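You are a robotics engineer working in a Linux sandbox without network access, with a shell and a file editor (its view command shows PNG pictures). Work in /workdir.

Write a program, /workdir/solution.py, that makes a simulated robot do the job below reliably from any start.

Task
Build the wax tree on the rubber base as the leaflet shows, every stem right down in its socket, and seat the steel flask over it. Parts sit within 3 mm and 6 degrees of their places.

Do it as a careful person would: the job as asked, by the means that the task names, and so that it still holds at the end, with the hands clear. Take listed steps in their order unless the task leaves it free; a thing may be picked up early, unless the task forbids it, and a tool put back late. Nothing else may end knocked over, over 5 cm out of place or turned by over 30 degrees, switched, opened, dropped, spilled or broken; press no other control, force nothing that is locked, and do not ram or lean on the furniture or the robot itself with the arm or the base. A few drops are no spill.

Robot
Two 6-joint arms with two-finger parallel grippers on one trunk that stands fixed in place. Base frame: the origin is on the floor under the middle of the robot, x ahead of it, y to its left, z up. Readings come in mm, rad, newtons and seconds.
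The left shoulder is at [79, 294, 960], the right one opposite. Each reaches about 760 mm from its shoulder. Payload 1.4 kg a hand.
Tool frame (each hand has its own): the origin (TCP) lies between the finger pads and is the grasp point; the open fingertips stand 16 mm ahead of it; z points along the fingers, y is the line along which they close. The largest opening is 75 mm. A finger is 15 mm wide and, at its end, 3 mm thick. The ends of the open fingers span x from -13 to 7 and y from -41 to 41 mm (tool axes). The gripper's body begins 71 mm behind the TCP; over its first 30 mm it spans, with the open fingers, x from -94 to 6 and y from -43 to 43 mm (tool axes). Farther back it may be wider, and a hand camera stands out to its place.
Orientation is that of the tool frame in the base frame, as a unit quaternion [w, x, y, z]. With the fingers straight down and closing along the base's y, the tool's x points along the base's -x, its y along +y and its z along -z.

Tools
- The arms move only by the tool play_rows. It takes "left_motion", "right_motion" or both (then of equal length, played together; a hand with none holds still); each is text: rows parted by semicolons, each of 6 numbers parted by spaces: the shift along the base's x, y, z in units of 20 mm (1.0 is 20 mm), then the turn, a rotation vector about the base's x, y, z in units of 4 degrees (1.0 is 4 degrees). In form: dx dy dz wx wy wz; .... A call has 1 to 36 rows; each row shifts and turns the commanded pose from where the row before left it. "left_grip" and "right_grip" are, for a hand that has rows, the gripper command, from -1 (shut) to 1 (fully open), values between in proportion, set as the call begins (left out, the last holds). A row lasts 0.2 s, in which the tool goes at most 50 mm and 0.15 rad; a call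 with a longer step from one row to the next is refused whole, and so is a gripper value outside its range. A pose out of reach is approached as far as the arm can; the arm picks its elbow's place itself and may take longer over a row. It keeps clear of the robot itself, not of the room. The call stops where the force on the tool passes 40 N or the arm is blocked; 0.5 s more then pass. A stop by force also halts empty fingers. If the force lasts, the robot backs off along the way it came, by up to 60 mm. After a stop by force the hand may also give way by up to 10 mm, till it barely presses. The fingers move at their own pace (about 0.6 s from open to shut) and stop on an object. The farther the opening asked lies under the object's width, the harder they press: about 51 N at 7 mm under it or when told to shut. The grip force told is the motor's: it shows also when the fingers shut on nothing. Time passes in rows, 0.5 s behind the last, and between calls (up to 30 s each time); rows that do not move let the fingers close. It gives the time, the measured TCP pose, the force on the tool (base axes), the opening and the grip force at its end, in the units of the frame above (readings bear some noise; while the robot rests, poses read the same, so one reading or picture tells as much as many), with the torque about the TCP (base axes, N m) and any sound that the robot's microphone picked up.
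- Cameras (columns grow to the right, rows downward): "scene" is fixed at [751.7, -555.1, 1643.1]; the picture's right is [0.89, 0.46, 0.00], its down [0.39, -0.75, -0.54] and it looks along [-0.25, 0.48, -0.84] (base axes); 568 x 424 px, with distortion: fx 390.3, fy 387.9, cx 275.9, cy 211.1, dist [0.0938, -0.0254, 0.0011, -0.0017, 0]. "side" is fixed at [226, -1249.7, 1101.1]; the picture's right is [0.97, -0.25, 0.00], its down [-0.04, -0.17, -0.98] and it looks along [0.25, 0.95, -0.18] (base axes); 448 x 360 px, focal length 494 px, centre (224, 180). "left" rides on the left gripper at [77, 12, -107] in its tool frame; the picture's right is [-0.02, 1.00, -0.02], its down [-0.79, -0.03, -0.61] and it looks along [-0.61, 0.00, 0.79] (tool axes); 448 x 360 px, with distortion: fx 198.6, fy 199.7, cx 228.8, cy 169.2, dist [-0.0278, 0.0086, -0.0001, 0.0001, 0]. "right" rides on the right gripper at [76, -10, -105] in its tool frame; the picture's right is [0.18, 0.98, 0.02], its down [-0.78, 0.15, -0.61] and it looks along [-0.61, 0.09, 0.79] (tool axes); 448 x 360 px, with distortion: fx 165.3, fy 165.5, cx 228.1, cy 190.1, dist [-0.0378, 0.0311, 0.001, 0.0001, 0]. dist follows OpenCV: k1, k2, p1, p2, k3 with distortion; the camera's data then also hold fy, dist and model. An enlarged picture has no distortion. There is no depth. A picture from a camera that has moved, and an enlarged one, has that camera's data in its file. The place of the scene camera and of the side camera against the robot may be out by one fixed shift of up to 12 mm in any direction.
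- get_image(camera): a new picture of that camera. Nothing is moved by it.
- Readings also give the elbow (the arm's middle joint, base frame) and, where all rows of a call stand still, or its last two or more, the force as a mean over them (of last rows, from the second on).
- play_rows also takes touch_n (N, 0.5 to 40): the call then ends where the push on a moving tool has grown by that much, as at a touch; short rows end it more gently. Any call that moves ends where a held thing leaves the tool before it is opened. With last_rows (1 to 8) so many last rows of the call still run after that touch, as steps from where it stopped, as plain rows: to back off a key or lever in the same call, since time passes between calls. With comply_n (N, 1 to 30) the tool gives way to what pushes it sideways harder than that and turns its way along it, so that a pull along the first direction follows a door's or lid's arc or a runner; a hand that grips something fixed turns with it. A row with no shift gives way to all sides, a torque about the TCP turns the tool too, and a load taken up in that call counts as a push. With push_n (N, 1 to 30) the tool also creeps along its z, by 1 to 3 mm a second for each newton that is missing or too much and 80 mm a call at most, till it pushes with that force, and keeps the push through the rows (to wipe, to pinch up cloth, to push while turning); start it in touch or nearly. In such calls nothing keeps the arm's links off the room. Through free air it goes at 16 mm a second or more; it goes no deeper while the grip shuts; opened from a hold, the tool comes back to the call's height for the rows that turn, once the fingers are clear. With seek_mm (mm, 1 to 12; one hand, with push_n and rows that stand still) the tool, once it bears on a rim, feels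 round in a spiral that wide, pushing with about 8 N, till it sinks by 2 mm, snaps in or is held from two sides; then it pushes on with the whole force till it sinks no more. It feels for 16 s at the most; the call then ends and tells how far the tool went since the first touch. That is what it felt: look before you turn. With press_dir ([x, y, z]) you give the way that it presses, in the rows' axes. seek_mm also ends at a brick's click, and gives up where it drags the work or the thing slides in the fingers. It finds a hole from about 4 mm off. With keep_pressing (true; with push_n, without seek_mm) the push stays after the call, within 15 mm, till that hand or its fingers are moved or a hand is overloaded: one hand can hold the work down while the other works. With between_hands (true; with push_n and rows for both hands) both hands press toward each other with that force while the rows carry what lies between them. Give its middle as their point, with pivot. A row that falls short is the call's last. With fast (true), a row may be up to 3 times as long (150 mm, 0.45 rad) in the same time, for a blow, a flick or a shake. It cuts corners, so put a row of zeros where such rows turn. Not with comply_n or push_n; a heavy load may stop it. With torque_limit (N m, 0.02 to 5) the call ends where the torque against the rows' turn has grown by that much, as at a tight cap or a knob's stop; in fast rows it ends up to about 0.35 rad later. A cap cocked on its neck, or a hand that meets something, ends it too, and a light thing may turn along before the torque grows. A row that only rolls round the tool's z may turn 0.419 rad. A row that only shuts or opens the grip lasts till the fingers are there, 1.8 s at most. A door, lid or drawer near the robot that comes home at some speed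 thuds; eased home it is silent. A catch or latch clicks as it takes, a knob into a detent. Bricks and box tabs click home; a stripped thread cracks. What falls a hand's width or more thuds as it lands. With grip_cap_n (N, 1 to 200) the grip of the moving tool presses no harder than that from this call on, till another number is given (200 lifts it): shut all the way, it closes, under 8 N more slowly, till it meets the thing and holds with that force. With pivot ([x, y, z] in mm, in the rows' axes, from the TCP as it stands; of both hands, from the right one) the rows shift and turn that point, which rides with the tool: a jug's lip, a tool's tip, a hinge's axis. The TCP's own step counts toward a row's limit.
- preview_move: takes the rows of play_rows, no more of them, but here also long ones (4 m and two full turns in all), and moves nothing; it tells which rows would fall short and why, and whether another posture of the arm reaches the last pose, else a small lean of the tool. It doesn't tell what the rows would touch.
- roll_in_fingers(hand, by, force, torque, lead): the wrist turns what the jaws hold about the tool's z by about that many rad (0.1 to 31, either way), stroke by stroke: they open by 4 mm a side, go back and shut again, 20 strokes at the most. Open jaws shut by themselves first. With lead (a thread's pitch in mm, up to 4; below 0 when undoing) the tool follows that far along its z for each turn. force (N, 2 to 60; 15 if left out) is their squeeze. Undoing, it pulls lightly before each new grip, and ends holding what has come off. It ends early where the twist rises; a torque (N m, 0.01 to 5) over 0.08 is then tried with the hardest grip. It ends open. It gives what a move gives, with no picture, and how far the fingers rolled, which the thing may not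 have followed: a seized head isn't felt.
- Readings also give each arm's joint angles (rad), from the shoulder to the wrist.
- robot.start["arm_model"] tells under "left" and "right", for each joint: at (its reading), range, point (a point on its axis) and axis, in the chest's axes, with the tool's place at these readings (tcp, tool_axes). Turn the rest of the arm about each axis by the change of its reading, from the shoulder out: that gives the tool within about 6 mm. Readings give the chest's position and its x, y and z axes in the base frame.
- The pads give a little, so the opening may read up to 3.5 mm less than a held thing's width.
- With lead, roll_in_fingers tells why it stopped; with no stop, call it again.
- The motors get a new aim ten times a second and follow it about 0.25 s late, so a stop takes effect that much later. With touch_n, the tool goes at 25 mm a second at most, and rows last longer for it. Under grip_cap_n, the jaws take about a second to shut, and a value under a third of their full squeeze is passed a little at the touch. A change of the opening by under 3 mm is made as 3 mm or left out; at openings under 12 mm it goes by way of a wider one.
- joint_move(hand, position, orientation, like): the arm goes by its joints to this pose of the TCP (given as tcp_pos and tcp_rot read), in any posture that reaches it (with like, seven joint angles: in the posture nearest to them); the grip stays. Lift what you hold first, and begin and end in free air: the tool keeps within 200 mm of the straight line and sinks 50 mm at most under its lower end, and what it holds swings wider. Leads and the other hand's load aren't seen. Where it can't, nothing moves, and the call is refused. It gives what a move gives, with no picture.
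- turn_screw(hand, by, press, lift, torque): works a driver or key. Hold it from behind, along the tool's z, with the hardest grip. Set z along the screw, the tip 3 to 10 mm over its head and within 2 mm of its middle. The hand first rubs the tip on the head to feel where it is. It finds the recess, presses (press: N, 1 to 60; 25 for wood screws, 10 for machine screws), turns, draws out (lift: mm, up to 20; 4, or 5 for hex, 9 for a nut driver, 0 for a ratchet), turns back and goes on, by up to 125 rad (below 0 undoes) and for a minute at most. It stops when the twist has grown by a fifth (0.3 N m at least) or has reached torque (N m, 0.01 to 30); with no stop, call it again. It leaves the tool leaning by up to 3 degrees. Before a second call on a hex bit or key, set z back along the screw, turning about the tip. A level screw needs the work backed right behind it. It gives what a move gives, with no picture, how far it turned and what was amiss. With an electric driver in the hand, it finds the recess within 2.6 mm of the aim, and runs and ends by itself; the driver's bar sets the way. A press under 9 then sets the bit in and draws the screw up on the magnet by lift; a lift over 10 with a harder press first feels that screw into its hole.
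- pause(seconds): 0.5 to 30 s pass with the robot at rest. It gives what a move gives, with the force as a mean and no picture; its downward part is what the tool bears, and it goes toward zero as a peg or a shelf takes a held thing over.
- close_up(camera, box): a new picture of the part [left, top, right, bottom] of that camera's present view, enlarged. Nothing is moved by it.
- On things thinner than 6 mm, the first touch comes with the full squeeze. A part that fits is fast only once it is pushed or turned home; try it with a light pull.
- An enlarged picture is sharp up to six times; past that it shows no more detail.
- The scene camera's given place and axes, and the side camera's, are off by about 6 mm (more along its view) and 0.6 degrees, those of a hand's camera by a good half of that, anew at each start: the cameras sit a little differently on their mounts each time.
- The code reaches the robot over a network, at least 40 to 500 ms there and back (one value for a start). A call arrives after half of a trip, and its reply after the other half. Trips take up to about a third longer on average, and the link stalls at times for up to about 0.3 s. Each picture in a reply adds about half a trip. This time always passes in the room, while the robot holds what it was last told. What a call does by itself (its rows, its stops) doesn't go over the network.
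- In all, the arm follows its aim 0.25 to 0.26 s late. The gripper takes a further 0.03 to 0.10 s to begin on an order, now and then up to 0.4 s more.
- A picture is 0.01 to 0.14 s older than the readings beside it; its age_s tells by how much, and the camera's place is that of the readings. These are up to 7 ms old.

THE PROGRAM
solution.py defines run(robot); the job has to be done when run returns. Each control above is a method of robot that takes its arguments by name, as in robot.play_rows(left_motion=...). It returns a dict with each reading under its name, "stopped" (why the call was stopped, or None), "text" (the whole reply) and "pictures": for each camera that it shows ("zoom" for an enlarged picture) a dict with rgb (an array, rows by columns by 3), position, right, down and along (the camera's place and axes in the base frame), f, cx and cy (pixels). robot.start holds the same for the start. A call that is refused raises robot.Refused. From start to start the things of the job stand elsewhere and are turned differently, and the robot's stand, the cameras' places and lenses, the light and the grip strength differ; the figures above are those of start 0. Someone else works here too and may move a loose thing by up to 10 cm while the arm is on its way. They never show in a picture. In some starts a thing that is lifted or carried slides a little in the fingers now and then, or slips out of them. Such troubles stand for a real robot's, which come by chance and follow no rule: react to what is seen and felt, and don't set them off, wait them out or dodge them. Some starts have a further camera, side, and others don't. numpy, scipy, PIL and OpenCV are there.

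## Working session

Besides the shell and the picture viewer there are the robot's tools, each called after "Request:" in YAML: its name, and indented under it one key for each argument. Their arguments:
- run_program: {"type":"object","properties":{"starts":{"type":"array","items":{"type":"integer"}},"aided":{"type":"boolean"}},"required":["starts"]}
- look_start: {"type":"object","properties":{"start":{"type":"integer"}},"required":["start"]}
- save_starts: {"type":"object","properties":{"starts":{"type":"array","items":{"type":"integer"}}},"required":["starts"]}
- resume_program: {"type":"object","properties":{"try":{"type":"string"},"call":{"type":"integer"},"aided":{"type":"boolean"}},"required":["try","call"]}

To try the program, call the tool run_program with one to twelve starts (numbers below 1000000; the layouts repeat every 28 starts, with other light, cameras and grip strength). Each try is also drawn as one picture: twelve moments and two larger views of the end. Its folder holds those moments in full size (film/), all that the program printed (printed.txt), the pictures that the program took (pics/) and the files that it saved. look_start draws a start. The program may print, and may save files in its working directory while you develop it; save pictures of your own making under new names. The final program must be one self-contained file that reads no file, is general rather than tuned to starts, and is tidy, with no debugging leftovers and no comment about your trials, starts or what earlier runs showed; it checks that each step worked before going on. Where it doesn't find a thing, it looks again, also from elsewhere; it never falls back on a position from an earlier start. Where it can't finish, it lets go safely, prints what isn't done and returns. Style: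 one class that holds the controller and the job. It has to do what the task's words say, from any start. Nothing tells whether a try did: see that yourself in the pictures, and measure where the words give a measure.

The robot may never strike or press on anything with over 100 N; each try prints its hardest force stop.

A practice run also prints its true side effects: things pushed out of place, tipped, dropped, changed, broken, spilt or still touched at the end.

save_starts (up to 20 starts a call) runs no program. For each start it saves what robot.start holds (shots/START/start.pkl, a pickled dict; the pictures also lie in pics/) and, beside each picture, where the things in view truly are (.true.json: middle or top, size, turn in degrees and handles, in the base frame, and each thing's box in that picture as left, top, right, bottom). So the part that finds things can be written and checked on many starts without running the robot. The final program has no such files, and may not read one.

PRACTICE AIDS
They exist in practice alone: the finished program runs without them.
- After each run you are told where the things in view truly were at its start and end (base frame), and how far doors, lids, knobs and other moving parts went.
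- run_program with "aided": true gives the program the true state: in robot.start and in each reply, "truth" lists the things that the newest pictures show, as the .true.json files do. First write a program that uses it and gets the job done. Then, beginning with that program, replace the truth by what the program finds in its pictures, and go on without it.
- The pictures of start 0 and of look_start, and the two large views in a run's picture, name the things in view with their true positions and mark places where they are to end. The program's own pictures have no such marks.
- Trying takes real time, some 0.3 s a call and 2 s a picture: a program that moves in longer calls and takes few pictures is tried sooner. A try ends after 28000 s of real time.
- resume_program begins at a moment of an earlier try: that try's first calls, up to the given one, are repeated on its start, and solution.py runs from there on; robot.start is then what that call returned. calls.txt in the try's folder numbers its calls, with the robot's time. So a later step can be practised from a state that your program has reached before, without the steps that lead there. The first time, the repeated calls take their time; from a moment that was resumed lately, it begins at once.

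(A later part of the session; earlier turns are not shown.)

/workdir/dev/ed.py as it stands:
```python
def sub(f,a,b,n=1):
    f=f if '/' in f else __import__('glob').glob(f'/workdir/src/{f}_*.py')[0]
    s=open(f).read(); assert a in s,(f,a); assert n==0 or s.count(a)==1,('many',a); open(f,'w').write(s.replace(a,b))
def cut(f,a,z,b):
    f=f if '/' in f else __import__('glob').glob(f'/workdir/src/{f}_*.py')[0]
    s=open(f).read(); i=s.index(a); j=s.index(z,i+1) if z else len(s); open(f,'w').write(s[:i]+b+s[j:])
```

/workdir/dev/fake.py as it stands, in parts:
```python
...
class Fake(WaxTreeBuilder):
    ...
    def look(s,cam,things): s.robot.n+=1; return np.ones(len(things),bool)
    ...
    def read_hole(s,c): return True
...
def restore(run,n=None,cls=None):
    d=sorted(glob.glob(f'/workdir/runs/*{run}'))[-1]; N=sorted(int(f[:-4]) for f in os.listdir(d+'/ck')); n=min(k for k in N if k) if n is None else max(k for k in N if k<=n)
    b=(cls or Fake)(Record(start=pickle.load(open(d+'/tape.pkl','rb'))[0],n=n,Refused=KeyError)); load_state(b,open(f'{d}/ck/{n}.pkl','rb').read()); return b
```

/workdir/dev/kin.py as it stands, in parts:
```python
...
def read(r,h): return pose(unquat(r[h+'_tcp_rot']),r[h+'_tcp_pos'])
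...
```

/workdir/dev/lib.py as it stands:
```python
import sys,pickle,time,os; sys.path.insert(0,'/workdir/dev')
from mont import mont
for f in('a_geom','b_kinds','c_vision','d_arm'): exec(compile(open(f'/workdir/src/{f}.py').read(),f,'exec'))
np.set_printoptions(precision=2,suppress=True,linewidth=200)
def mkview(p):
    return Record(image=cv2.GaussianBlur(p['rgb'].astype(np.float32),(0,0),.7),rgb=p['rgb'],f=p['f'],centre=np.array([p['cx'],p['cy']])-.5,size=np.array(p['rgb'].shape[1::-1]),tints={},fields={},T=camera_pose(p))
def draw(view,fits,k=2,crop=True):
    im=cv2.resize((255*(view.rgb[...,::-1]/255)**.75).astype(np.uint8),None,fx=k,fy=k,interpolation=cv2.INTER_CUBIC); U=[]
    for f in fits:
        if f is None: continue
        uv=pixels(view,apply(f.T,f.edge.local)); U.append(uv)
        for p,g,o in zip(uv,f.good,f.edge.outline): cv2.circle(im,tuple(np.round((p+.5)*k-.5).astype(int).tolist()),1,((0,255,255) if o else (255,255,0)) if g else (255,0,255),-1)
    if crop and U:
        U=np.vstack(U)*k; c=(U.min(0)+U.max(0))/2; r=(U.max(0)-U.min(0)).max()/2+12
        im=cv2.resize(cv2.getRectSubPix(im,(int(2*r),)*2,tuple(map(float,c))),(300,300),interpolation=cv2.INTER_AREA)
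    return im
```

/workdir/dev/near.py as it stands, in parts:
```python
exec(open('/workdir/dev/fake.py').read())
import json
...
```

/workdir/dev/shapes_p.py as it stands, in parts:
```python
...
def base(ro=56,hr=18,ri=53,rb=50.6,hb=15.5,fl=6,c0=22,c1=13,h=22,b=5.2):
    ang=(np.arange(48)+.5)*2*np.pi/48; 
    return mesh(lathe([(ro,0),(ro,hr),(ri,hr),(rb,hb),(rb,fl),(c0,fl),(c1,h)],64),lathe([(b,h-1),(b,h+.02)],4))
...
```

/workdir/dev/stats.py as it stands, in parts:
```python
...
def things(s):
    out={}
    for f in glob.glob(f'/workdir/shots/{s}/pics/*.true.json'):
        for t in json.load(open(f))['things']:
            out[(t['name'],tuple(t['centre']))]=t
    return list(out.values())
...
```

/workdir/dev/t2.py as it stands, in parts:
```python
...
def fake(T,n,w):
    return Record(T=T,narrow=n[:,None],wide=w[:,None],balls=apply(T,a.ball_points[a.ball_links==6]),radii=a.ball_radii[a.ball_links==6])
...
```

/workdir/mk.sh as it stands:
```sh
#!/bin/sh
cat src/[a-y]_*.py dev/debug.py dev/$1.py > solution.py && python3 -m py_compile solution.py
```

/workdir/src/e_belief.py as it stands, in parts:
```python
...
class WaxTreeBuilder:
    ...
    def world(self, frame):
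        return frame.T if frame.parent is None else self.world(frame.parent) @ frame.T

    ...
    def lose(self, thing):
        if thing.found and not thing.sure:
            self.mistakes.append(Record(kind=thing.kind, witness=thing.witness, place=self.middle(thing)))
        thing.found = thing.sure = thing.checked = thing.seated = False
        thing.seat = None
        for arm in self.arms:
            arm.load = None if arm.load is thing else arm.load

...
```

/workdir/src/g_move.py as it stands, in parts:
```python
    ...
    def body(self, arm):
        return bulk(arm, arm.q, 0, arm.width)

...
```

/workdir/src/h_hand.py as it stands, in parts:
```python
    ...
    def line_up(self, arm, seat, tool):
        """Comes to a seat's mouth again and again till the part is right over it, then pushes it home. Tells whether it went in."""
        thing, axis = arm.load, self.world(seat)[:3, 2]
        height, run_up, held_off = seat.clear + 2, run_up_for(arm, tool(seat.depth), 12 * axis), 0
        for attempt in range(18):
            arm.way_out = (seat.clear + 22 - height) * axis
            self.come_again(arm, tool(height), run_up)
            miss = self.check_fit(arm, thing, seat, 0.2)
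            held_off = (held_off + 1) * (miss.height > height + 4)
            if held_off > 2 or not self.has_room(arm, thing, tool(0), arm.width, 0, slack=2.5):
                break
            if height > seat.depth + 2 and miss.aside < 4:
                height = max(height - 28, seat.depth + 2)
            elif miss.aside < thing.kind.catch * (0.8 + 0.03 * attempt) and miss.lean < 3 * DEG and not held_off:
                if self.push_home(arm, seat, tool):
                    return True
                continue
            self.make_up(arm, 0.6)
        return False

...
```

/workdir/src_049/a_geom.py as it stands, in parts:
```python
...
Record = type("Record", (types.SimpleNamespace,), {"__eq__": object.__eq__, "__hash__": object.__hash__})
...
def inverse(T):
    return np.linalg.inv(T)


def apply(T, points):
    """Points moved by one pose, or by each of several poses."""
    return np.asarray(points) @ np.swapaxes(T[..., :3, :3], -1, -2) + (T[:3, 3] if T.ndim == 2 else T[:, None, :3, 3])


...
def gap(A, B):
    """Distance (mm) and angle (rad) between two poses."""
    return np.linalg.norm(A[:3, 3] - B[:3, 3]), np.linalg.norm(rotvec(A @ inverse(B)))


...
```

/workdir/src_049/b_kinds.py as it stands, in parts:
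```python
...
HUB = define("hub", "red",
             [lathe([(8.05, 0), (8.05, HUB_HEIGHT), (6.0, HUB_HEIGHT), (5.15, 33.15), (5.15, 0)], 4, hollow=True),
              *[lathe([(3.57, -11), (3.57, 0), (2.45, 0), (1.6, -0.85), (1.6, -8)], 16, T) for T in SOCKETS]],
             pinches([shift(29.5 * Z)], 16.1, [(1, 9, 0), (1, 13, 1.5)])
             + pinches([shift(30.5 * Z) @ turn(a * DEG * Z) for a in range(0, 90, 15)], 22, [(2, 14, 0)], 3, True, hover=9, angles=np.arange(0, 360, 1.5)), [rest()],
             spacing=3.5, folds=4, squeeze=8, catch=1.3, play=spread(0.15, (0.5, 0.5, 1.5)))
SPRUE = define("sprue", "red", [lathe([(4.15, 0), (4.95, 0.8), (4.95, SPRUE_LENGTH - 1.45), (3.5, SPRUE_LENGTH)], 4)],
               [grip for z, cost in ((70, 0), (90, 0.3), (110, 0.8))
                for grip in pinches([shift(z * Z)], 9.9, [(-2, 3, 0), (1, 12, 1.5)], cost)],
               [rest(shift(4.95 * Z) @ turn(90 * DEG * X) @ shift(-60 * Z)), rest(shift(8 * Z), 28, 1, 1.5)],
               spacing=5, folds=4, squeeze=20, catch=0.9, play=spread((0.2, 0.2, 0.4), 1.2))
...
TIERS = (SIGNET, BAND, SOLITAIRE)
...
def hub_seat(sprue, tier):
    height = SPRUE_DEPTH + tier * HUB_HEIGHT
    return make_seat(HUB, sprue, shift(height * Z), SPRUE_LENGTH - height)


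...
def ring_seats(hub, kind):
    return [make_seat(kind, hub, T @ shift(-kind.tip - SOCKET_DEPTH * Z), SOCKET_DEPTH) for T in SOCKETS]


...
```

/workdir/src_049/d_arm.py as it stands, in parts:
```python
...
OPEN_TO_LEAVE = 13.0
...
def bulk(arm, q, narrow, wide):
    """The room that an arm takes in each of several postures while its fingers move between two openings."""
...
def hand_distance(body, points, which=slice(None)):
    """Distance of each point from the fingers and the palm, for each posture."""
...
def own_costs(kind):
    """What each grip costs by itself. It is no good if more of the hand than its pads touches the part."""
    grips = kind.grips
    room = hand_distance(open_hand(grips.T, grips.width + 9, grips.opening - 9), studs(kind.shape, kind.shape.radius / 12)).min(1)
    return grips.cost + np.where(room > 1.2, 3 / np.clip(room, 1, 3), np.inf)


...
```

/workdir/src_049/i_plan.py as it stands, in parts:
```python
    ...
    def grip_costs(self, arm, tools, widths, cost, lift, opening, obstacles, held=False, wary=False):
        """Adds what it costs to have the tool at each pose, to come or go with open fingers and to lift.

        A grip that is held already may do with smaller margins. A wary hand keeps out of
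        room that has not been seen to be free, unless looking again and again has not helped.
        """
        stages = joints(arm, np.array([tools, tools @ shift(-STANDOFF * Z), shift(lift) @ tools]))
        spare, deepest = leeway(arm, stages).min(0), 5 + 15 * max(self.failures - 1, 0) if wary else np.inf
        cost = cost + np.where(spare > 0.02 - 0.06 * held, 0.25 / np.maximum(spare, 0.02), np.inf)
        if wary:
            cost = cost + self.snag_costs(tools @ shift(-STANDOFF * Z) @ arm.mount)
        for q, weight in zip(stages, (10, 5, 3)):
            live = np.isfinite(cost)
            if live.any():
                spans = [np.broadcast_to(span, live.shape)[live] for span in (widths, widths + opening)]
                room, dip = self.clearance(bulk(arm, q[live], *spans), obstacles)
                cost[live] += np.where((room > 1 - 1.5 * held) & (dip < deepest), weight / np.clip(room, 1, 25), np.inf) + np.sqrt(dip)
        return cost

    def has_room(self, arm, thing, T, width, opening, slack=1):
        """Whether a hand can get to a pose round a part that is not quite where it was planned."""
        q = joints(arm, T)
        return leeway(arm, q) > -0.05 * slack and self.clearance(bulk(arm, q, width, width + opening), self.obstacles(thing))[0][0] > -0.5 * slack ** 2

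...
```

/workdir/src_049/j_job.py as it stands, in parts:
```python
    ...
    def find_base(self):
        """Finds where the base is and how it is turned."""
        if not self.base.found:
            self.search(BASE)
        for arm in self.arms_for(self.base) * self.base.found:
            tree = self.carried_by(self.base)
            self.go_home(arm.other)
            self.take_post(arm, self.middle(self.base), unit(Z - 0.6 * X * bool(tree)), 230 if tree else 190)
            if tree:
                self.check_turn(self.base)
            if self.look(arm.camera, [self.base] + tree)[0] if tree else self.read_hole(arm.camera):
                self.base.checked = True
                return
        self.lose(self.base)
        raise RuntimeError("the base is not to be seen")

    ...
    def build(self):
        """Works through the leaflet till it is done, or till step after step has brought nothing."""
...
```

View /workdir/v/a.png

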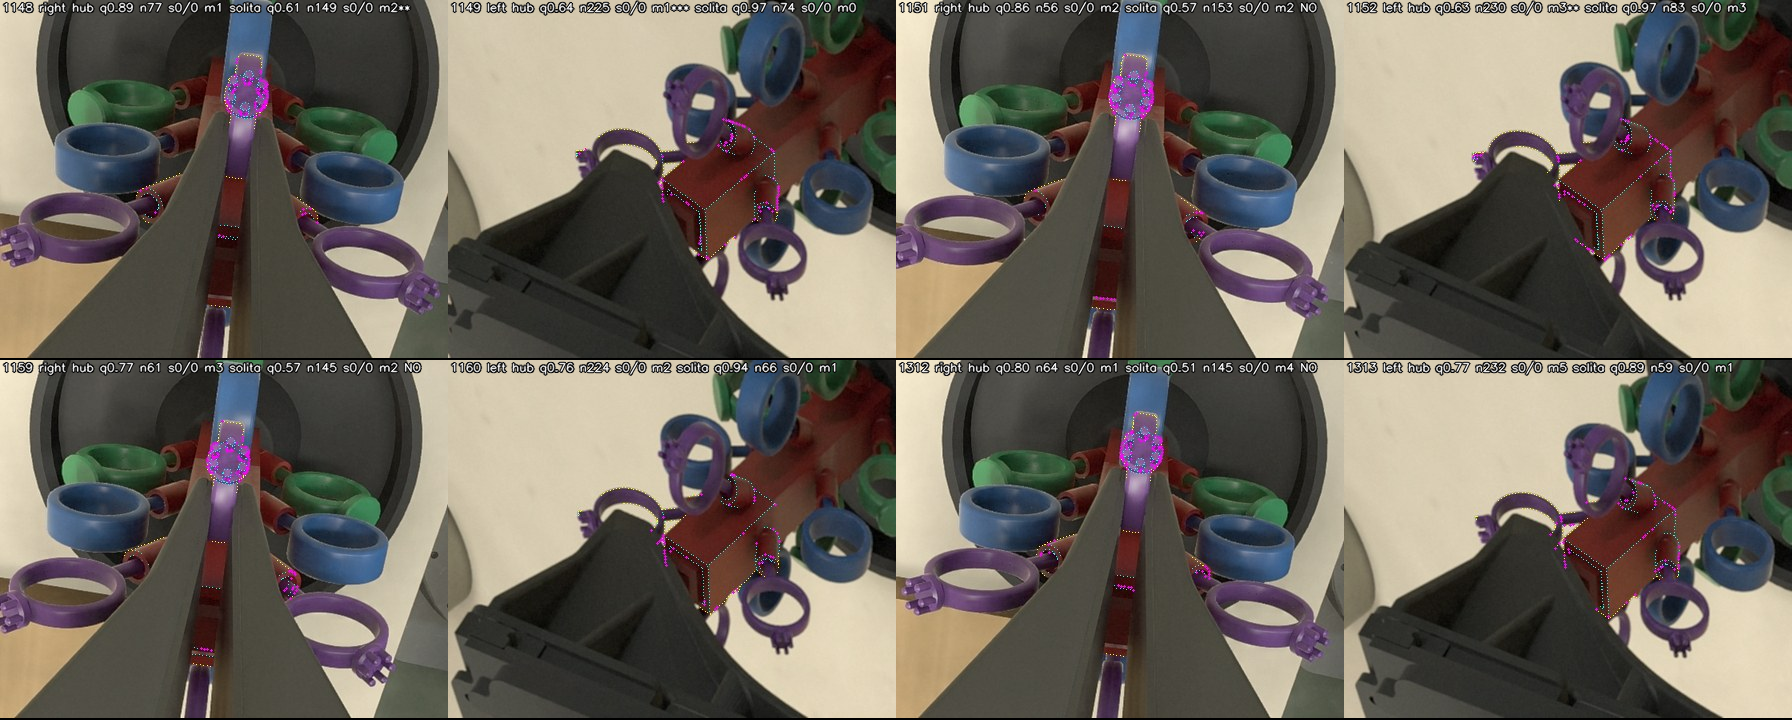

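```bash
cd /workdir && export OMP_NUM_THREADS=1 OPENBLAS_NUM_THREADS=1 && sed -n 1,128p src/b_kinds.py | cut -c1-170; cat > /tmp/g1.py <<'E'
exec(open('/workdir/dev/fake.py').read())
b=restore('049_start89',1705)
for tier,kind in enumerate(TIERS):
    sp=Record(parent=None,T=np.eye(4)); hs=hub_seat(sp,tier); rs=ring_seats(hs,kind)
    W=lambda s: s.T if s.parent is None else W(s.parent)@s.T
    obs=np.vstack([SPRUE.studs,apply(W(hs),HUB.studs)])
    a=b.arms[0]; out=[]
    for T,w,r,c in zip(kind.grips.T,kind.grips.width,kind.grips.rough,own_costs(kind)):
        if r: continue
        best=[]
        for tw in kind.twins:
            tool=W(rs[0])@tw@T; body=bulk(a,a.q,w,w+OPEN_TO_LEAVE); body.T=tool[None]
            if hasattr(body,'back'): body.back=inverse(body.T)
            best.append(hand_distance(body,obs).min())
        out.append(f"{inverse(T)[:3,2].round(1)}{inverse(T)[:3,3].round()} w{w:.0f} c{c:.0f} {np.round(best,1)}")
    print(kind.name,len(out)); print('\n'.join(out).replace('  ',' '))
E
python3 /tmp/g1.py | head -80
```

```text
# ---------------------------------------------------------------- the parts (mm)

SOCKETS = [turn(k * 90 * DEG * Z) @ shift([15.11, 0, 13.64]) @ turn(35 * DEG * Y) for k in range(4)]
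SOCKET_DEPTH = 7.5
HUB_HEIGHT = 34.0
BASE_HEIGHT = 22.0
SPRUE_LENGTH = 121.0
SPRUE_DEPTH = 16.0
RACK_HEIGHT = 17.0
DISH_HEIGHT = 6.2
FALL_HEIGHT = 7.0  # about how high over the bench a part that has fallen may lie
FINGER = np.array([(-71, -94, 26), (-66, -94.7, 26), (-52, -58.3, 25.5), (-25, -34.8, 13.7), (-10.2, -22.7, 7.7),
                   (14, -4.5, 3.2), (16, -2, 2.7)])  # at each z: the least x and the thickness


def pinches(places, width, spots, cost=0.0, rough=False, opening=19.0, hover=0.0, press=0.0, angles=range(0, 360, 10)):
    """Grips that close along the y of each place, coming from some angles round it with the fingers wider by opening.

    spots lists where on the pads (x, z) the place may lie, and at what cost. A rough grip is good for fetching a thing
    but not for fitting it. The fingers are lined up by hover over the grip, then lowered and pressed on the bench by press.
    """
    return [Record(T=place @ turn(angle * DEG * Y) @ shift([-x, 0, -z]), width=width, opening=opening, cost=cost + extra, rough=rough, hover=hover, press=press)
            for place in places for angle in angles for x, z, extra in spots]


def wall(radius, height, angles=(0,)):
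    """Places on a round wall, facing in and out."""
    return [turn(angle * DEG * Z) @ shift([0, radius, height]) @ turn(flip * Z) for angle in angles for flip in (0, np.pi)]


def rest(T=np.eye(4), holder=0.0, wobble=0.3, rise=0.3):
    """A way to lie on the bench, or to stand in a holder of some height, give or take some degrees and mm."""
    return Record(T=T, holder=holder, wobble=wobble, doubt=spread((15, 15, rise), (wobble, wobble, 12), T))


def falls(shape, twins):
    """The ways in which a part may come to lie when it is dropped, on the bench or on something low."""
    corners, downs = shape.points[shape.faces], []
    points = shape.points - np.average(corners.sum(1) / 4, axis=0, weights=np.linalg.det(corners))
    for down in sorted(ConvexHull(points).equations[:, :3], key=lambda down: (points @ down).max()):
        tipped = unit(down + 0.35 * unit(np.cross(down, shape.normals[::3] + 0.01)))
        if (points @ tipped.T).max(0).min() > (points @ down).max() - 0.02 and all((twins[:, :3, :3] @ other @ down).max() < 0.95 for other in downs):
            downs.append(down)
            yield rest(pose(Rotation.align_vectors([-Z], [down])[0].as_matrix(), (FALL_HEIGHT + (shape.points @ down).max()) * Z), wobble=8, rise=8)


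def table(grips):
    return Record(**{key: np.array([vars(grip)[key] for grip in grips]) for key in vars(grips[0])})


def define(name, colour, solids, grips, rests, spacing, folds, squeeze, catch, length=0.0, play=None, rolls=(), flips=()):
    """A kind of part, with the ways to grip it and the ways in which it may lie on the bench.

    folds is its symmetry about z, flips are its other symmetries, and squeeze is the grip (N) that suits it. Its tip lies
    by length under its origin, and finds its way into a seat from as far off as catch. There it can still move by play.
    """
    shape, twins = mesh(*solids), np.array([flip @ turn(2 * np.pi * k / folds * Z) for flip in (pose(), *flips) for k in range(folds)])
    kind = Record(name=name, colour=colour, shape=shape, studs=studs(shape, spacing), twins=twins, rests=rests, falls=[*falls(shape, twins), *rolls],
                  squeeze=squeeze, catch=catch, play=play, tip=-length * Z, stem=6.5 - length if length else -np.inf, grips=table(grips))
    for way in kind.rests + kind.falls:
        half = 180 / (folds if abs(way.T[2, 2]) > 0.95 else 1)
        way.yaws = (np.arange(half, 3 * half, 15) % (2 * half) - half) * DEG
        hidden = np.array([-np.inf, -np.inf, way.holder - way.T[2, 3] if way.holder else -np.inf])
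        way.seen = Record(colour=colour, stem=kind.stem, shape=mesh(*[(np.maximum(points, hidden + 0.01 * points * Z), faces) for points, faces in solids]))
    return kind


def on_pad(points):
    """How far inside the edge of the pads some points of the tool's frame lie."""
    x, _, z = np.transpose(points)
    return np.min([7 - x, 0.8 * (x - np.interp(z, *FINGER.T[:2])), 16 - z, z + 10], axis=0)


def define_ring(name, colour, radius, width, rounding, head=(), head_width=0.0):
    """A ring pattern: its middle is the origin, its stem points down z, and y goes through its hole."""
    length = radius + 13
    corners = [(radius - rounding, 1), (8.65 + rounding, 1), (8.65 + rounding, -1), (radius - rounding, -1)]
    profile = [(r + rounding * np.cos(angle), side * (width / 2 - rounding) + rounding * np.sin(angle))
               for k, (r, side) in enumerate(corners) for angle in (k + np.arange(4) / 3) * 90 * DEG]
    solids = [lathe(profile, 32, turn(90 * DEG * X), hollow=True), *head,
              lathe([(1.17, -length), (1.47, 0.3 - length), (1.47, 1 - radius)], 12)]
    grips = pinches([pose()], width, [(5, 14, 0), (10, 11, 0.2), (2.5, 13, 0.1), (0, 15, 0.3), (4, 18, 0.8), (-4, 18, 1.2), (3, 21, 1.8)])
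    if head:  # a head that is caught by the pads' edge is shot out like a pip
        depths = [on_pad(apply(inverse(grip.T), head[0][0])) for grip in grips]
        grips = ([grip for grip, depth in zip(grips, depths) if depth.max() < -2]
                 + [Record(**vars(grip) | {"width": head_width}) for grip, depth in zip(grips, depths) if depth.mean() > 3.3])
    for angle, side in itertools.product([*range(-30, 46, 15)] + [-90] * (not head), (90, -90)):
        place = turn(angle * DEG * Y) @ shift((radius + 7) / 2 * X) @ turn(side * DEG * Z)
        grips += pinches([place], radius - 7, [(-1, 14, 0.3), (2, 13.8, 0), (5, 14.5, 0.3), (7.8, 13.6, 2)], 1 + 4 * (angle > 30), True, 10.5, hover=9)
    stem = shift((4.5 - length) * Z)
    for grip in pinches([stem @ turn(angle * DEG * Y) @ turn(90 * DEG * Z) for angle in (-12, 0, 12)], 3, [(-1, 14.5, 0), (2.5, 14.5, 0), (6, 14.8, 0)],
                        0, True, 12, hover=9, press=1.5):
        grip.T = shift(-np.clip(3.5 + on_pad(apply(inverse(grip.T), solids[0][0])).max(), 0, 2.5) * Z) @ grip.T  # keeps the pads off the ring
        grips.append(grip)
    grips += pinches([stem @ turn(angle * DEG * Z) for angle in range(0, 180, 20)], 3, [(1.5, 11, 0)], 1, True, 12, angles=range(0, 360, 15))
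    lean = max(head_width - width, 0) / 4 / radius
    rests = [rest(shift((width / 2 + radius * lean) * Z) @ turn((90 * DEG - lean) * X), wobble=1.5),
             rest(shift((length + 7) * Z), RACK_HEIGHT, 2, 1.5)]
    if head:
        rests.append(rest(shift(head[-1][0][:, 2].max() * Z) @ turn(np.pi * X)))
    rolls = [rest(shift((radius + FALL_HEIGHT) * Z) @ turn(angle * DEG * Y), wobble=10, rise=8) for angle in range(65, 181, 23)]
    return define(name, colour, solids, grips, rests, spacing=3, folds=2, squeeze=20, catch=1.0, length=length, rolls=rolls)


SIGNET = define_ring("signet ring", "green", 11.45, 6.1, 0.9, head_width=10.8, head=[
    lathe([(6.45, 10.27), (6.95, 10.77), (6.95, 12.95), (6.45, 13.45)], 20, oval=0.777)])
BAND = define_ring("wide band", "blue", 10.93, 7.9, 0.7)
SOLITAIRE = define_ring("solitaire", "purple", 10.35, 3.95, 0.6, head_width=6.7, head=[
    lathe([(2.95, 10.3), (3.35, 10.7), (3.35, 11.9)], 12),
    *[lathe([(0.65, 11.4), (0.65, 14.6)], 6, turn(k * 60 * DEG * Z) @ shift(2.6 * X)) for k in range(6)]])
HUB = define("hub", "red",
             [lathe([(8.05, 0), (8.05, HUB_HEIGHT), (6.0, HUB_HEIGHT), (5.15, 33.15), (5.15, 0)], 4, hollow=True),
              *[lathe([(3.57, -11), (3.57, 0), (2.45, 0), (1.6, -0.85), (1.6, -8)], 16, T) for T in SOCKETS]],
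             pinches([shift(29.5 * Z)], 16.1, [(1, 9, 0), (1, 13, 1.5)])
             + pinches([shift(30.5 * Z) @ turn(a * DEG * Z) for a in range(0, 90, 15)], 22, [(2, 14, 0)], 3, True, hover=9, angles=np.arange(0, 360, 1.5)), [rest()],
             spacing=3.5, folds=4, squeeze=8, catch=1.3, play=spread(0.15, (0.5, 0.5, 1.5)))
SPRUE = define("sprue", "red", [lathe([(4.15, 0), (4.95, 0.8), (4.95, SPRUE_LENGTH - 1.45), (3.5, SPRUE_LENGTH)], 4)],
               [grip for z, cost in ((70, 0), (90, 0.3), (110, 0.8))
                for grip in pinches([shift(z * Z)], 9.9, [(-2, 3, 0), (1, 12, 1.5)], cost)],
               [rest(shift(4.95 * Z) @ turn(90 * DEG * X) @ shift(-60 * Z)), rest(shift(8 * Z), 28, 1, 1.5)],
               spacing=5, folds=4, squeeze=20, catch=0.9, play=spread((0.2, 0.2, 0.4), 1.2))
BASE = define("base", "black",
              [lathe([(56, 0.8), (56, 20), (53, 20), (50.5, 17.3), (50.5, DISH_HEIGHT), (22, DISH_HEIGHT), (13, BASE_HEIGHT)], 64),
               lathe([(5.05, BASE_HEIGHT - 1), (5.05, BASE_HEIGHT + 0.02)], 4)],
              pinches(wall(53.2, 16.5, range(0, 90, 15)), 5.5, [(1, 9, 0)]), [rest()],
              spacing=7, folds=4, squeeze=200, catch=5)
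FLASK = define("flask", "steel", [lathe([(50, 0), (50, 150), (48, 150), (48, 0)], 64, hollow=True)],
               pinches(wall(49, 140), 2, [(-1, 5, 0)]) + pinches(wall(47.7, 142), 4, [(2, 2, 5)]) + pinches(wall(47, 148), 6, [(1.5, -2, 0)], rough=True, angles=range(0, 
signet ring 157
[0. 0. 1.][ 5. 0. 14.] w6 c1 [-9.1 -4. ]
[0. 0. 1.][10. 0. 11.] w6 c1 [-8.2 -1.9]
[0. 0. 1.][ 2. 0. 13.] w6 c1 [-9.1 -5. ]
[0. 0. 1.][ 0. 0. 15.] w6 c1 [-8.7 -5. ]
[0. 0. 1.][ 4. 0. 18.] w6 c2 [-8.3 -5. ]
[0. 0. 1.][-4. 0. 18.] w6 c2 [-8.3 -6.5]
[0. 0. 1.][ 3. 0. 21.] w6 c3 [-8. -5.]
[-0.2 0.  1. ][ 5. 0. 14.] w6 c1 [-8.1 -1.1]
[-0.2 0.  1. ][10. 0. 11.] w6 c1 [-7.  3.3]
[-0.2 0.  1. ][ 3. 0. 13.] w6 c1 [-8.7 -1.9]
[-0.2 0.  1. ][-0. 0. 15.] w6 c1 [-9.1 -3.4]
[-0.2 0.  1. ][ 4. 0. 18.] w6 c2 [-7.5 -1.6]
[-0.2 0.  1. ][-4. 0. 18.] w6 c2 [-8.6 -5. ]
[-0.2 0.  1. ][ 3. 0. 21.] w6 c3 [-7.5 -1.9]
[-0.3 0.  0.9][ 5. 0. 14.] w6 c1 [-6.5 1.5]
[-0.3 0.  0.9][10. 0. 11.] w6 c1 [-5. 6.]
[-0.3 0.  0.9][ 2. 0. 13.] w6 c1 [-8.1 0.4]
[-0.3 0.  0.9][ 0. 0. 15.] w6 c1 [-8.1 -0.5]
[-0.3 0.  0.9][ 4. 0. 18.] w6 c2 [-6.6 0.8]
[-0.3 0.  0.9][-4. 0. 18.] w6 c2 [-8.4 -1.9]
[-0.3 0.  0.9][ 3. 0. 21.] w6 c3 [-6.  0.7]
[-0.5 0.  0.9][ 5. 0. 14.] w6 c1 [-5.  4.1]
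[-0.5 0.  0.9][ 2. 0. 13.] w6 c1 [-5.  1.8]
[-0.5 0.  0.9][-0. 0. 15.] w6 c1 [-6.3 0.6]
[-0.5 0.  0.9][ 4. 0. 18.] w6 c2 [-5.  3.2]
[-0.5 0.  0.9][-4. 0. 18.] w6 c2 [-7.1 -0.5]
[-0.5 0.  0.9][ 3. 0. 21.] w6 c3 [-5.  2.2]
[-0.6 0.  0.8][ 5. 0. 14.] w6 c1 [-5.  6.6]
[-0.6 0.  0.8][ 2. 0. 13.] w6 c1 [-5.  4.4]
[-0.6 0.  0.8][-0. 0. 15.] w6 c1 [-5. 2.]
[-0.6 0.  0.8][ 4. 0. 18.] w6 c2 [-5.  5.7]
[-0.6 0.  0.8][-4. 0. 18.] w6 c2 [-5. -0.4]
[-0.6 0.  0.8][ 3. 0. 21.] w6 c3 [-5.  4.8]
[-0.8 0.  0.6][ 5. 0. 14.] w6 c1 [-5. 9.]
[-0.8 0.  0.6][ 2. 0. 13.] w6 c1 [-5.  6.6]
[-0.8 0.  0.6][-0. 0. 15.] w6 c1 [-5.  4.3]
[-0.8 0.  0.6][ 4. 0. 18.] w6 c2 [-5.  8.1]
[-0.8 0.  0.6][-4. 0. 18.] w6 c2 [-5.  0.8]
[-0.8 0.  0.6][ 3. 0. 21.] w6 c3 [-5.  7.1]
[-0.9 0.  0.5][ 2. 0. 13.] w6 c1 [-5.  8.7]
[-0.9 0.  0.5][-0. 0. 15.] w6 c1 [-5.  6.4]
[-0.9 0.  0.5][ 4. 0. 18.] w6 c2 [-5. 10.2]
[-0.9 0.  0.5][-4. 0. 18.] w6 c2 [-5.  2.4]
[-0.9 0.  0.5][ 3. 0. 21.] w6 c3 [-5.  9.2]
[-0.9 0.  0.3][-0. 0. 15.] w6 c1 [-5. 8.]
[-0.9 0.  0.3][ 4. 0. 18.] w6 c2 [-4.9 12. ]
[-0.9 0.  0.3][-4. 0. 18.] w6 c2 [-5.  4.1]
[-0.9 0.  0.3][ 3. 0. 21.] w6 c3 [-5. 11.]
[-1.  0.  0.2][ 0. 0. 15.] w6 c1 [-5.  9.2]
[-1.  0.  0.2][-4. 0. 18.] w6 c2 [-5.  5.3]
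[-1.  0.  0.2][ 3. 0. 21.] w6 c3 [-2.8 12.2]
[-1. 0. 0.][-4. 0. 18.] w6 c2 [-5. 6.]
[-1. 0. 0.][ 3. 0. 21.] w6 c3 [-1.9 13.2]
[-1.  0. -0.2][-4. 0. 18.] w6 c2 [-3.7 6.6]
[-0.9 0. -0.3][-4. 0. 18.] w6 c2 [-1.9 7.9]
[ 0.5 0. -0.9][10. 0. 11.] w6 c1 [ 8.3 -2.5]
[ 0.6 0. -0.8][10. 0. 11.] w6 c1 [ 6.3 -5. ]
[ 0.8 0. -0.6][10. 0. 11.] w6 c1 [ 4.4 -5. ]
[ 0.9 0. -0.5][ 5. 0. 14.] w6 c1 [ 8.1 -5. ]
[ 0.9 0. -0.5][10. 0. 11.] w6 c1 [ 3.4 -5. ]
[ 0.9 0. -0.5][ 4. 0. 18.] w6 c2 [11.2 -2.1]
[ 0.9 0. -0.3][ 5. 0. 14.] w6 c1 [ 7.7 -5. ]
[ 0.9 0. -0.3][10. 0. 11.] w6 c1 [ 2.2 -5. ]
[ 0.9 0. -0.3][ 2. 0. 13.] w6 c1 [ 9.2 -5. ]
[ 0.9 0. -0.3][ 4. 0. 18.] w6 c2 [ 9.9 -5. ]
[ 0.9 0. -0.3][ 3. 0. 21.] w6 c3 [12.2 -2.6]
[ 1.  0. -0.2][ 5. 0. 14.] w6 c1 [ 6.2 -5. ]
[ 1.  0. -0.2][10. 0. 11.] w6 c1 [ 0.9 -5. ]
[ 1.  0. -0.2][ 2. 0. 13.] w6 c1 [ 7.4 -5. ]
[ 1.  0. -0.2][ 0. 0. 15.] w6 c1 [10.6 -5. ]
[ 1.  0. -0.2][ 4. 0. 18.] w6 c2 [ 8.9 -5. ]
[ 1.  0. -0.2][ 3. 0. 21.] w6 c3 [10.7 -5. ]
[ 1. 0. -0.][ 5. 0. 14.] w6 c1 [ 4.2 -5. ]
[ 1. 0. -0.][10. 0. 11.] w6 c1 [-0.4 -5. ]
[ 1. 0. -0.][ 2. 0. 13.] w6 c1 [ 5.5 -5. ]
[ 1. 0. -0.][ 0. 0. 15.] w6 c1 [ 8.5 -5. ]
[ 1. 0. -0.][ 4. 0. 18.] w6 c2 [ 7.3 -5. ]
[ 1. 0. -0.][ 3. 0. 21.] w6 c3 [ 9.5 -5. ]
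[1. 0. 0.2][ 5. 0. 14.] w6 c1 [ 2.1 -5. ]
```

```bash
cd /workdir && export OMP_NUM_THREADS=1 OPENBLAS_NUM_THREADS=1 && grep -n "PASSING_COST =\|RELAY_COST =" src/*.py; cat fz.sh; cat dev/fuzz.py | head -60; python3 - <<'E'
exec(open('/workdir/dev/ed.py').read())
sub('i','zip(stages, (10, 5, 3)):','zip(stages, (10 if wary else 15, 5, 3)):')
sub('h','''        thing, axis = arm.load, self.world(seat)[:3, 2]
        height, run_up''','''        thing, place, axis = arm.load, self.world(seat), self.world(seat)[:3, 2]
        height, run_up''')
sub('h','''            held_off = (held_off + 1) * (miss.height > height + 4)
            if held_off > 2 or not self.has_room(arm, thing, tool(0), arm.width, 0, slack=2.5):
                break
''','''            held_off = (held_off + 1) * (miss.height > height + 4)
            if thing.kind in TIERS and gap(place, self.world(seat))[0] > 5.5:  # the hand shoves the tree, so this grip will not do
                arm.tries += 1
                break
            if held_off > 2 or not self.has_room(arm, thing, tool(0), arm.width, 0, slack=2.5):
                break
''')
E
```

```text
src/d_arm.py:20:PASSING_COST = 7.0  # of passing a part from hand to hand
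src/d_arm.py:21:RELAY_COST = 38.0  # of setting it down and fetching it anew
#!/bin/sh
export OMP_NUM_THREADS=1 OPENBLAS_NUM_THREADS=1; S=$(date +%s | cut -c7-)
python3 dev/fuzz.py $1 ${S}1 ${2:-200} & python3 dev/fuzz.py $1 ${S}2 ${2:-200}; wait
[ -n "$3" ] && python3 -c "
import pickle; a,b=[pickle.load(open(f'/tmp/miss$S{i}.pkl','rb')) for i in (1,2)]; print(*[a[k][:45] for k in a if k in b],sep=' | ')"
true
# fuzz.py BATCH seed seconds: dev build on a kinematic stub with random sightings/stops; reports crashes and lines never run
import sys,os,glob,pickle,cv2,re,numpy as np,collections
sys.path.insert(0,'/workdir/dev'); from crop import picmap
os.makedirs(f'/tmp/fz{sys.argv[2]}',exist_ok=True); os.chdir(f'/tmp/fz{sys.argv[2]}')
SRC=''.join(open(f).read() for f in sorted(glob.glob('/workdir/src/[a-y]_*.py'))+['/workdir/dev/debug.py']); open('s.py','w').write(SRC); exec(compile(SRC,'s.py','exec'))
R=np.random.default_rng(int(sys.argv[2])); MAXFAIL=99; HIT=set(); M=sys.monitoring; M.use_tool_id(1,'c'); M.register_callback(1,M.events.LINE,lambda c,l:(HIT.add(l) if c.co_filename=='s.py' else 0,M.DISABLE)[1]); M.set_events(1,M.events.LINE)
class Done(Exception): pass
class Refused(Exception): pass
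class Stub:
    Refused=Refused; n=0
    def reply(s,stop=None):
        s.n+=1; r={'stopped':stop}
        for a in b.arms: r|={f'{a.name}_tcp_pos':a.sent[:3,3],f'{a.name}_tcp_rot':np.roll(Rotation.from_matrix(a.sent[:3,:3]).as_quat(),1),f'{a.name}_gripper_width':a.width,f'{a.name}_gripper_force':0,f'{a.name}_ft_force':R.normal(0,2,3),f'{a.name}_joint angles':0}
        return r
    def play_rows(s,**k):
        for a in b.arms:
            g=k.get(a.name+'_grip')
            if g is not None: a.width=(g+1)*37.5 if 'grip_cap_n' not in k else a.grip.width*(R.random()>P)
        return s.reply('force' if R.random()<P/6 else None)
    def pause(s,**k): return s.reply()
    joint_move=pause
    def close_up(s,**k):
        s.n+=1; n=R.choice(list(PICS)); return {'pictures':{'zoom':TAPE[n-1][2]['pictures']['zoom']|{'rgb':cv2.imread(PICS[n])[...,::-1].copy()}}}
class F(Dbg):
    def track(s,v,t): t.proof=0; return True if R.random()>P else super().track(v,t)
    def read_hole(s,c): return R.random()>P or super().read_hole(c)
    def checkpoint(s):
        s.steps_left-=1
        if s.steps_left<0: raise Done
t0=time.time(); errs=collections.Counter(); n=0
while time.time()-t0<float(sys.argv[3]):
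    D=R.choice(glob.glob(f'/workdir/runs/{sys.argv[1]}_start*')); ST,TAPE=pickle.load(open(D+'/tape.pkl','rb')); PICS={k:v for k,v in picmap(D).items() if TAPE[k-1][0]=='close_up'}; Stub.start=ST
    b=F(Stub()); ck=R.choice(os.listdir(D+'/ck')); load_state(b,open(f'{D}/ck/{ck}','rb').read()); b.steps_left=5; P=R.choice([.03,.2,.6]); n+=1
    try:
        try: b.build()
        except Done: pass
        with contextlib.redirect_stdout(None): b.finish()
    except Exception: errs[''.join(traceback.format_exc().splitlines(True)[-4:])]+=1
print(n,'episodes'); [print(c,e) for e,c in errs.items()]
L=SRC.split('\n'); a,z=[next(i for i,l in enumerate(L) if l.startswith(s)) for s in ('class WaxTree','def run(')]
pickle.dump({i+1:L[i].strip()[:70] for i in range(a,z) if i+1 not in HIT and re.match(r' {8,}(self\.|return|raise|[a-z_., ]+ [+]?= |if |for )',L[i])},open(f'/tmp/miss{sys.argv[2]}.pkl','wb'))
```

```bash
cd /workdir && export OMP_NUM_THREADS=1 OPENBLAS_NUM_THREADS=1 && python3 - <<'E'
exec(open('/workdir/dev/ed.py').read())
sub('j','''            if self.look(arm.camera, [self.base] + tree)[0] if tree else self.read_hole(arm.camera):
                self.base.checked = True
                return
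''','''            seen = self.look(arm.camera, [self.base] + tree) if tree else [self.read_hole(arm.camera)]
            if seen[0]:
                self.base.checked = True
                if self.failures > 4 and not any(seen[1:]):  # the tree has come down
                    for thing in tree:
                        self.lose(thing)
                return
''')
E
cat > /tmp/p1.py <<'E'
exec(open('/workdir/dev/fake.py').read())
import collections
for r in sys.argv[1].split(','):
    L=[]
    def log(*a): L.append(a)
    b=restore('049_start'+r); t=time.time()
    try: b.build()
    except KeyError: pass
    c=collections.Counter(a[0].split(' [')[0] for a in L); old=open(f'/workdir/runs/049_start{r}/log.txt').read()
    print(r,sum(t.seated for t in b.things[1:]),{k:(c[k],old.count('\n'+k)) for k in ('PASS','SET','TROUBLE')},round(time.time()-t),flush=True)
E
(python3 /tmp/p1.py 85,86,87,88,89,90 > /tmp/o1 2>&1 &); python3 /tmp/p1.py 91,93,94,95,97,99; sleep 20; cat /tmp/o1
```

```text
91 17 {'PASS': (4, 5), 'SET': (4, 3), 'TROUBLE': (0, 2)} 130
93 17 {'PASS': (4, 12), 'SET': (1, 3), 'TROUBLE': (0, 15)} 67
94 17 {'PASS': (5, 5), 'SET': (1, 3), 'TROUBLE': (5, 20)} 75
95 17 {'PASS': (5, 5), 'SET': (1, 0), 'TROUBLE': (0, 1)} 57
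97 17 {'PASS': (4, 4), 'SET': (1, 1), 'TROUBLE': (0, 2)} 74
99 5 {'PASS': (4, 5), 'SET': (2, 4), 'TROUBLE': (7, 5)} 91
85 15 {'PASS': (4, 4), 'SET': (1, 1), 'TROUBLE': (7, 0)} 68
86 5 {'PASS': (4, 6), 'SET': (1, 1), 'TROUBLE': (7, 2)} 37
87 17 {'PASS': (4, 5), 'SET': (1, 0), 'TROUBLE': (0, 2)} 74
88 17 {'PASS': (4, 4), 'SET': (1, 2), 'TROUBLE': (0, 3)} 70
89 17 {'PASS': (5, 10), 'SET': (1, 1), 'TROUBLE': (0, 6)} 65
90 17 {'PASS': (4, 4), 'SET': (1, 3), 'TROUBLE': (0, 1)} 64
```

```bash
cd /workdir && export OMP_NUM_THREADS=1 OPENBLAS_NUM_THREADS=1 && cat >> /tmp/p1.py <<'E'
    if c['TROUBLE']>4:
        for a in L[-7:]: print('   ',*a)
E
(python3 /tmp/p1.py 85,86 > /tmp/o1 2>&1 &); python3 /tmp/p1.py 99; sleep 25; cat /tmp/o1
```

```text
99 5 {'PASS': (4, 5), 'SET': (2, 4), 'TROUBLE': (7, 5)} 95
      drawn [0. 0. 0.] [ 0.  0. -1.]
    TROUBLE [398] the signet ring did not follow the fingers
    TROUBLE [398] a signet ring was missing
    TROUBLE [402] a signet ring was missing
    TROUBLE [402] a signet ring was missing
    TROUBLE [402] a signet ring was missing
    TROUBLE [406] a signet ring was missing
85 15 {'PASS': (4, 4), 'SET': (1, 1), 'TROUBLE': (7, 0)} 67
    TROUBLE [709] the solitaire did not follow the fingers
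    TROUBLE [709] a solitaire was missing
      END -53.4 104.5 104.5 -53.4
    TROUBLE [715] a solitaire was missing
    TROUBLE [715] a solitaire was missing
    TROUBLE [715] a solitaire was missing
    TROUBLE [719] a solitaire was missing
86 5 {'PASS': (4, 6), 'SET': (1, 1), 'TROUBLE': (7, 2)} 37
      drawn [0. 0. 0.] [1. 1. 1.]
    TROUBLE [380] the signet ring did not follow the fingers
    TROUBLE [380] a signet ring was missing
    TROUBLE [382] a signet ring was missing
    TROUBLE [382] a signet ring was missing
    TROUBLE [382] a signet ring was missing
    TROUBLE [382] a signet ring was missing
```

```bash
cd /workdir && ./fz.sh 049 240; ./mk.sh x6 && cat dev/x6.py && rm -rf src_050 && cp -r src src_050 && df -h /workdir | tail -1; du -sh runs
```

```text
7 episodes
11 episodes
def main(b):
    try: b.build()
    finally: b.finish()
/dev/vda        252G   18G   64G  22% /
16G	runs
```

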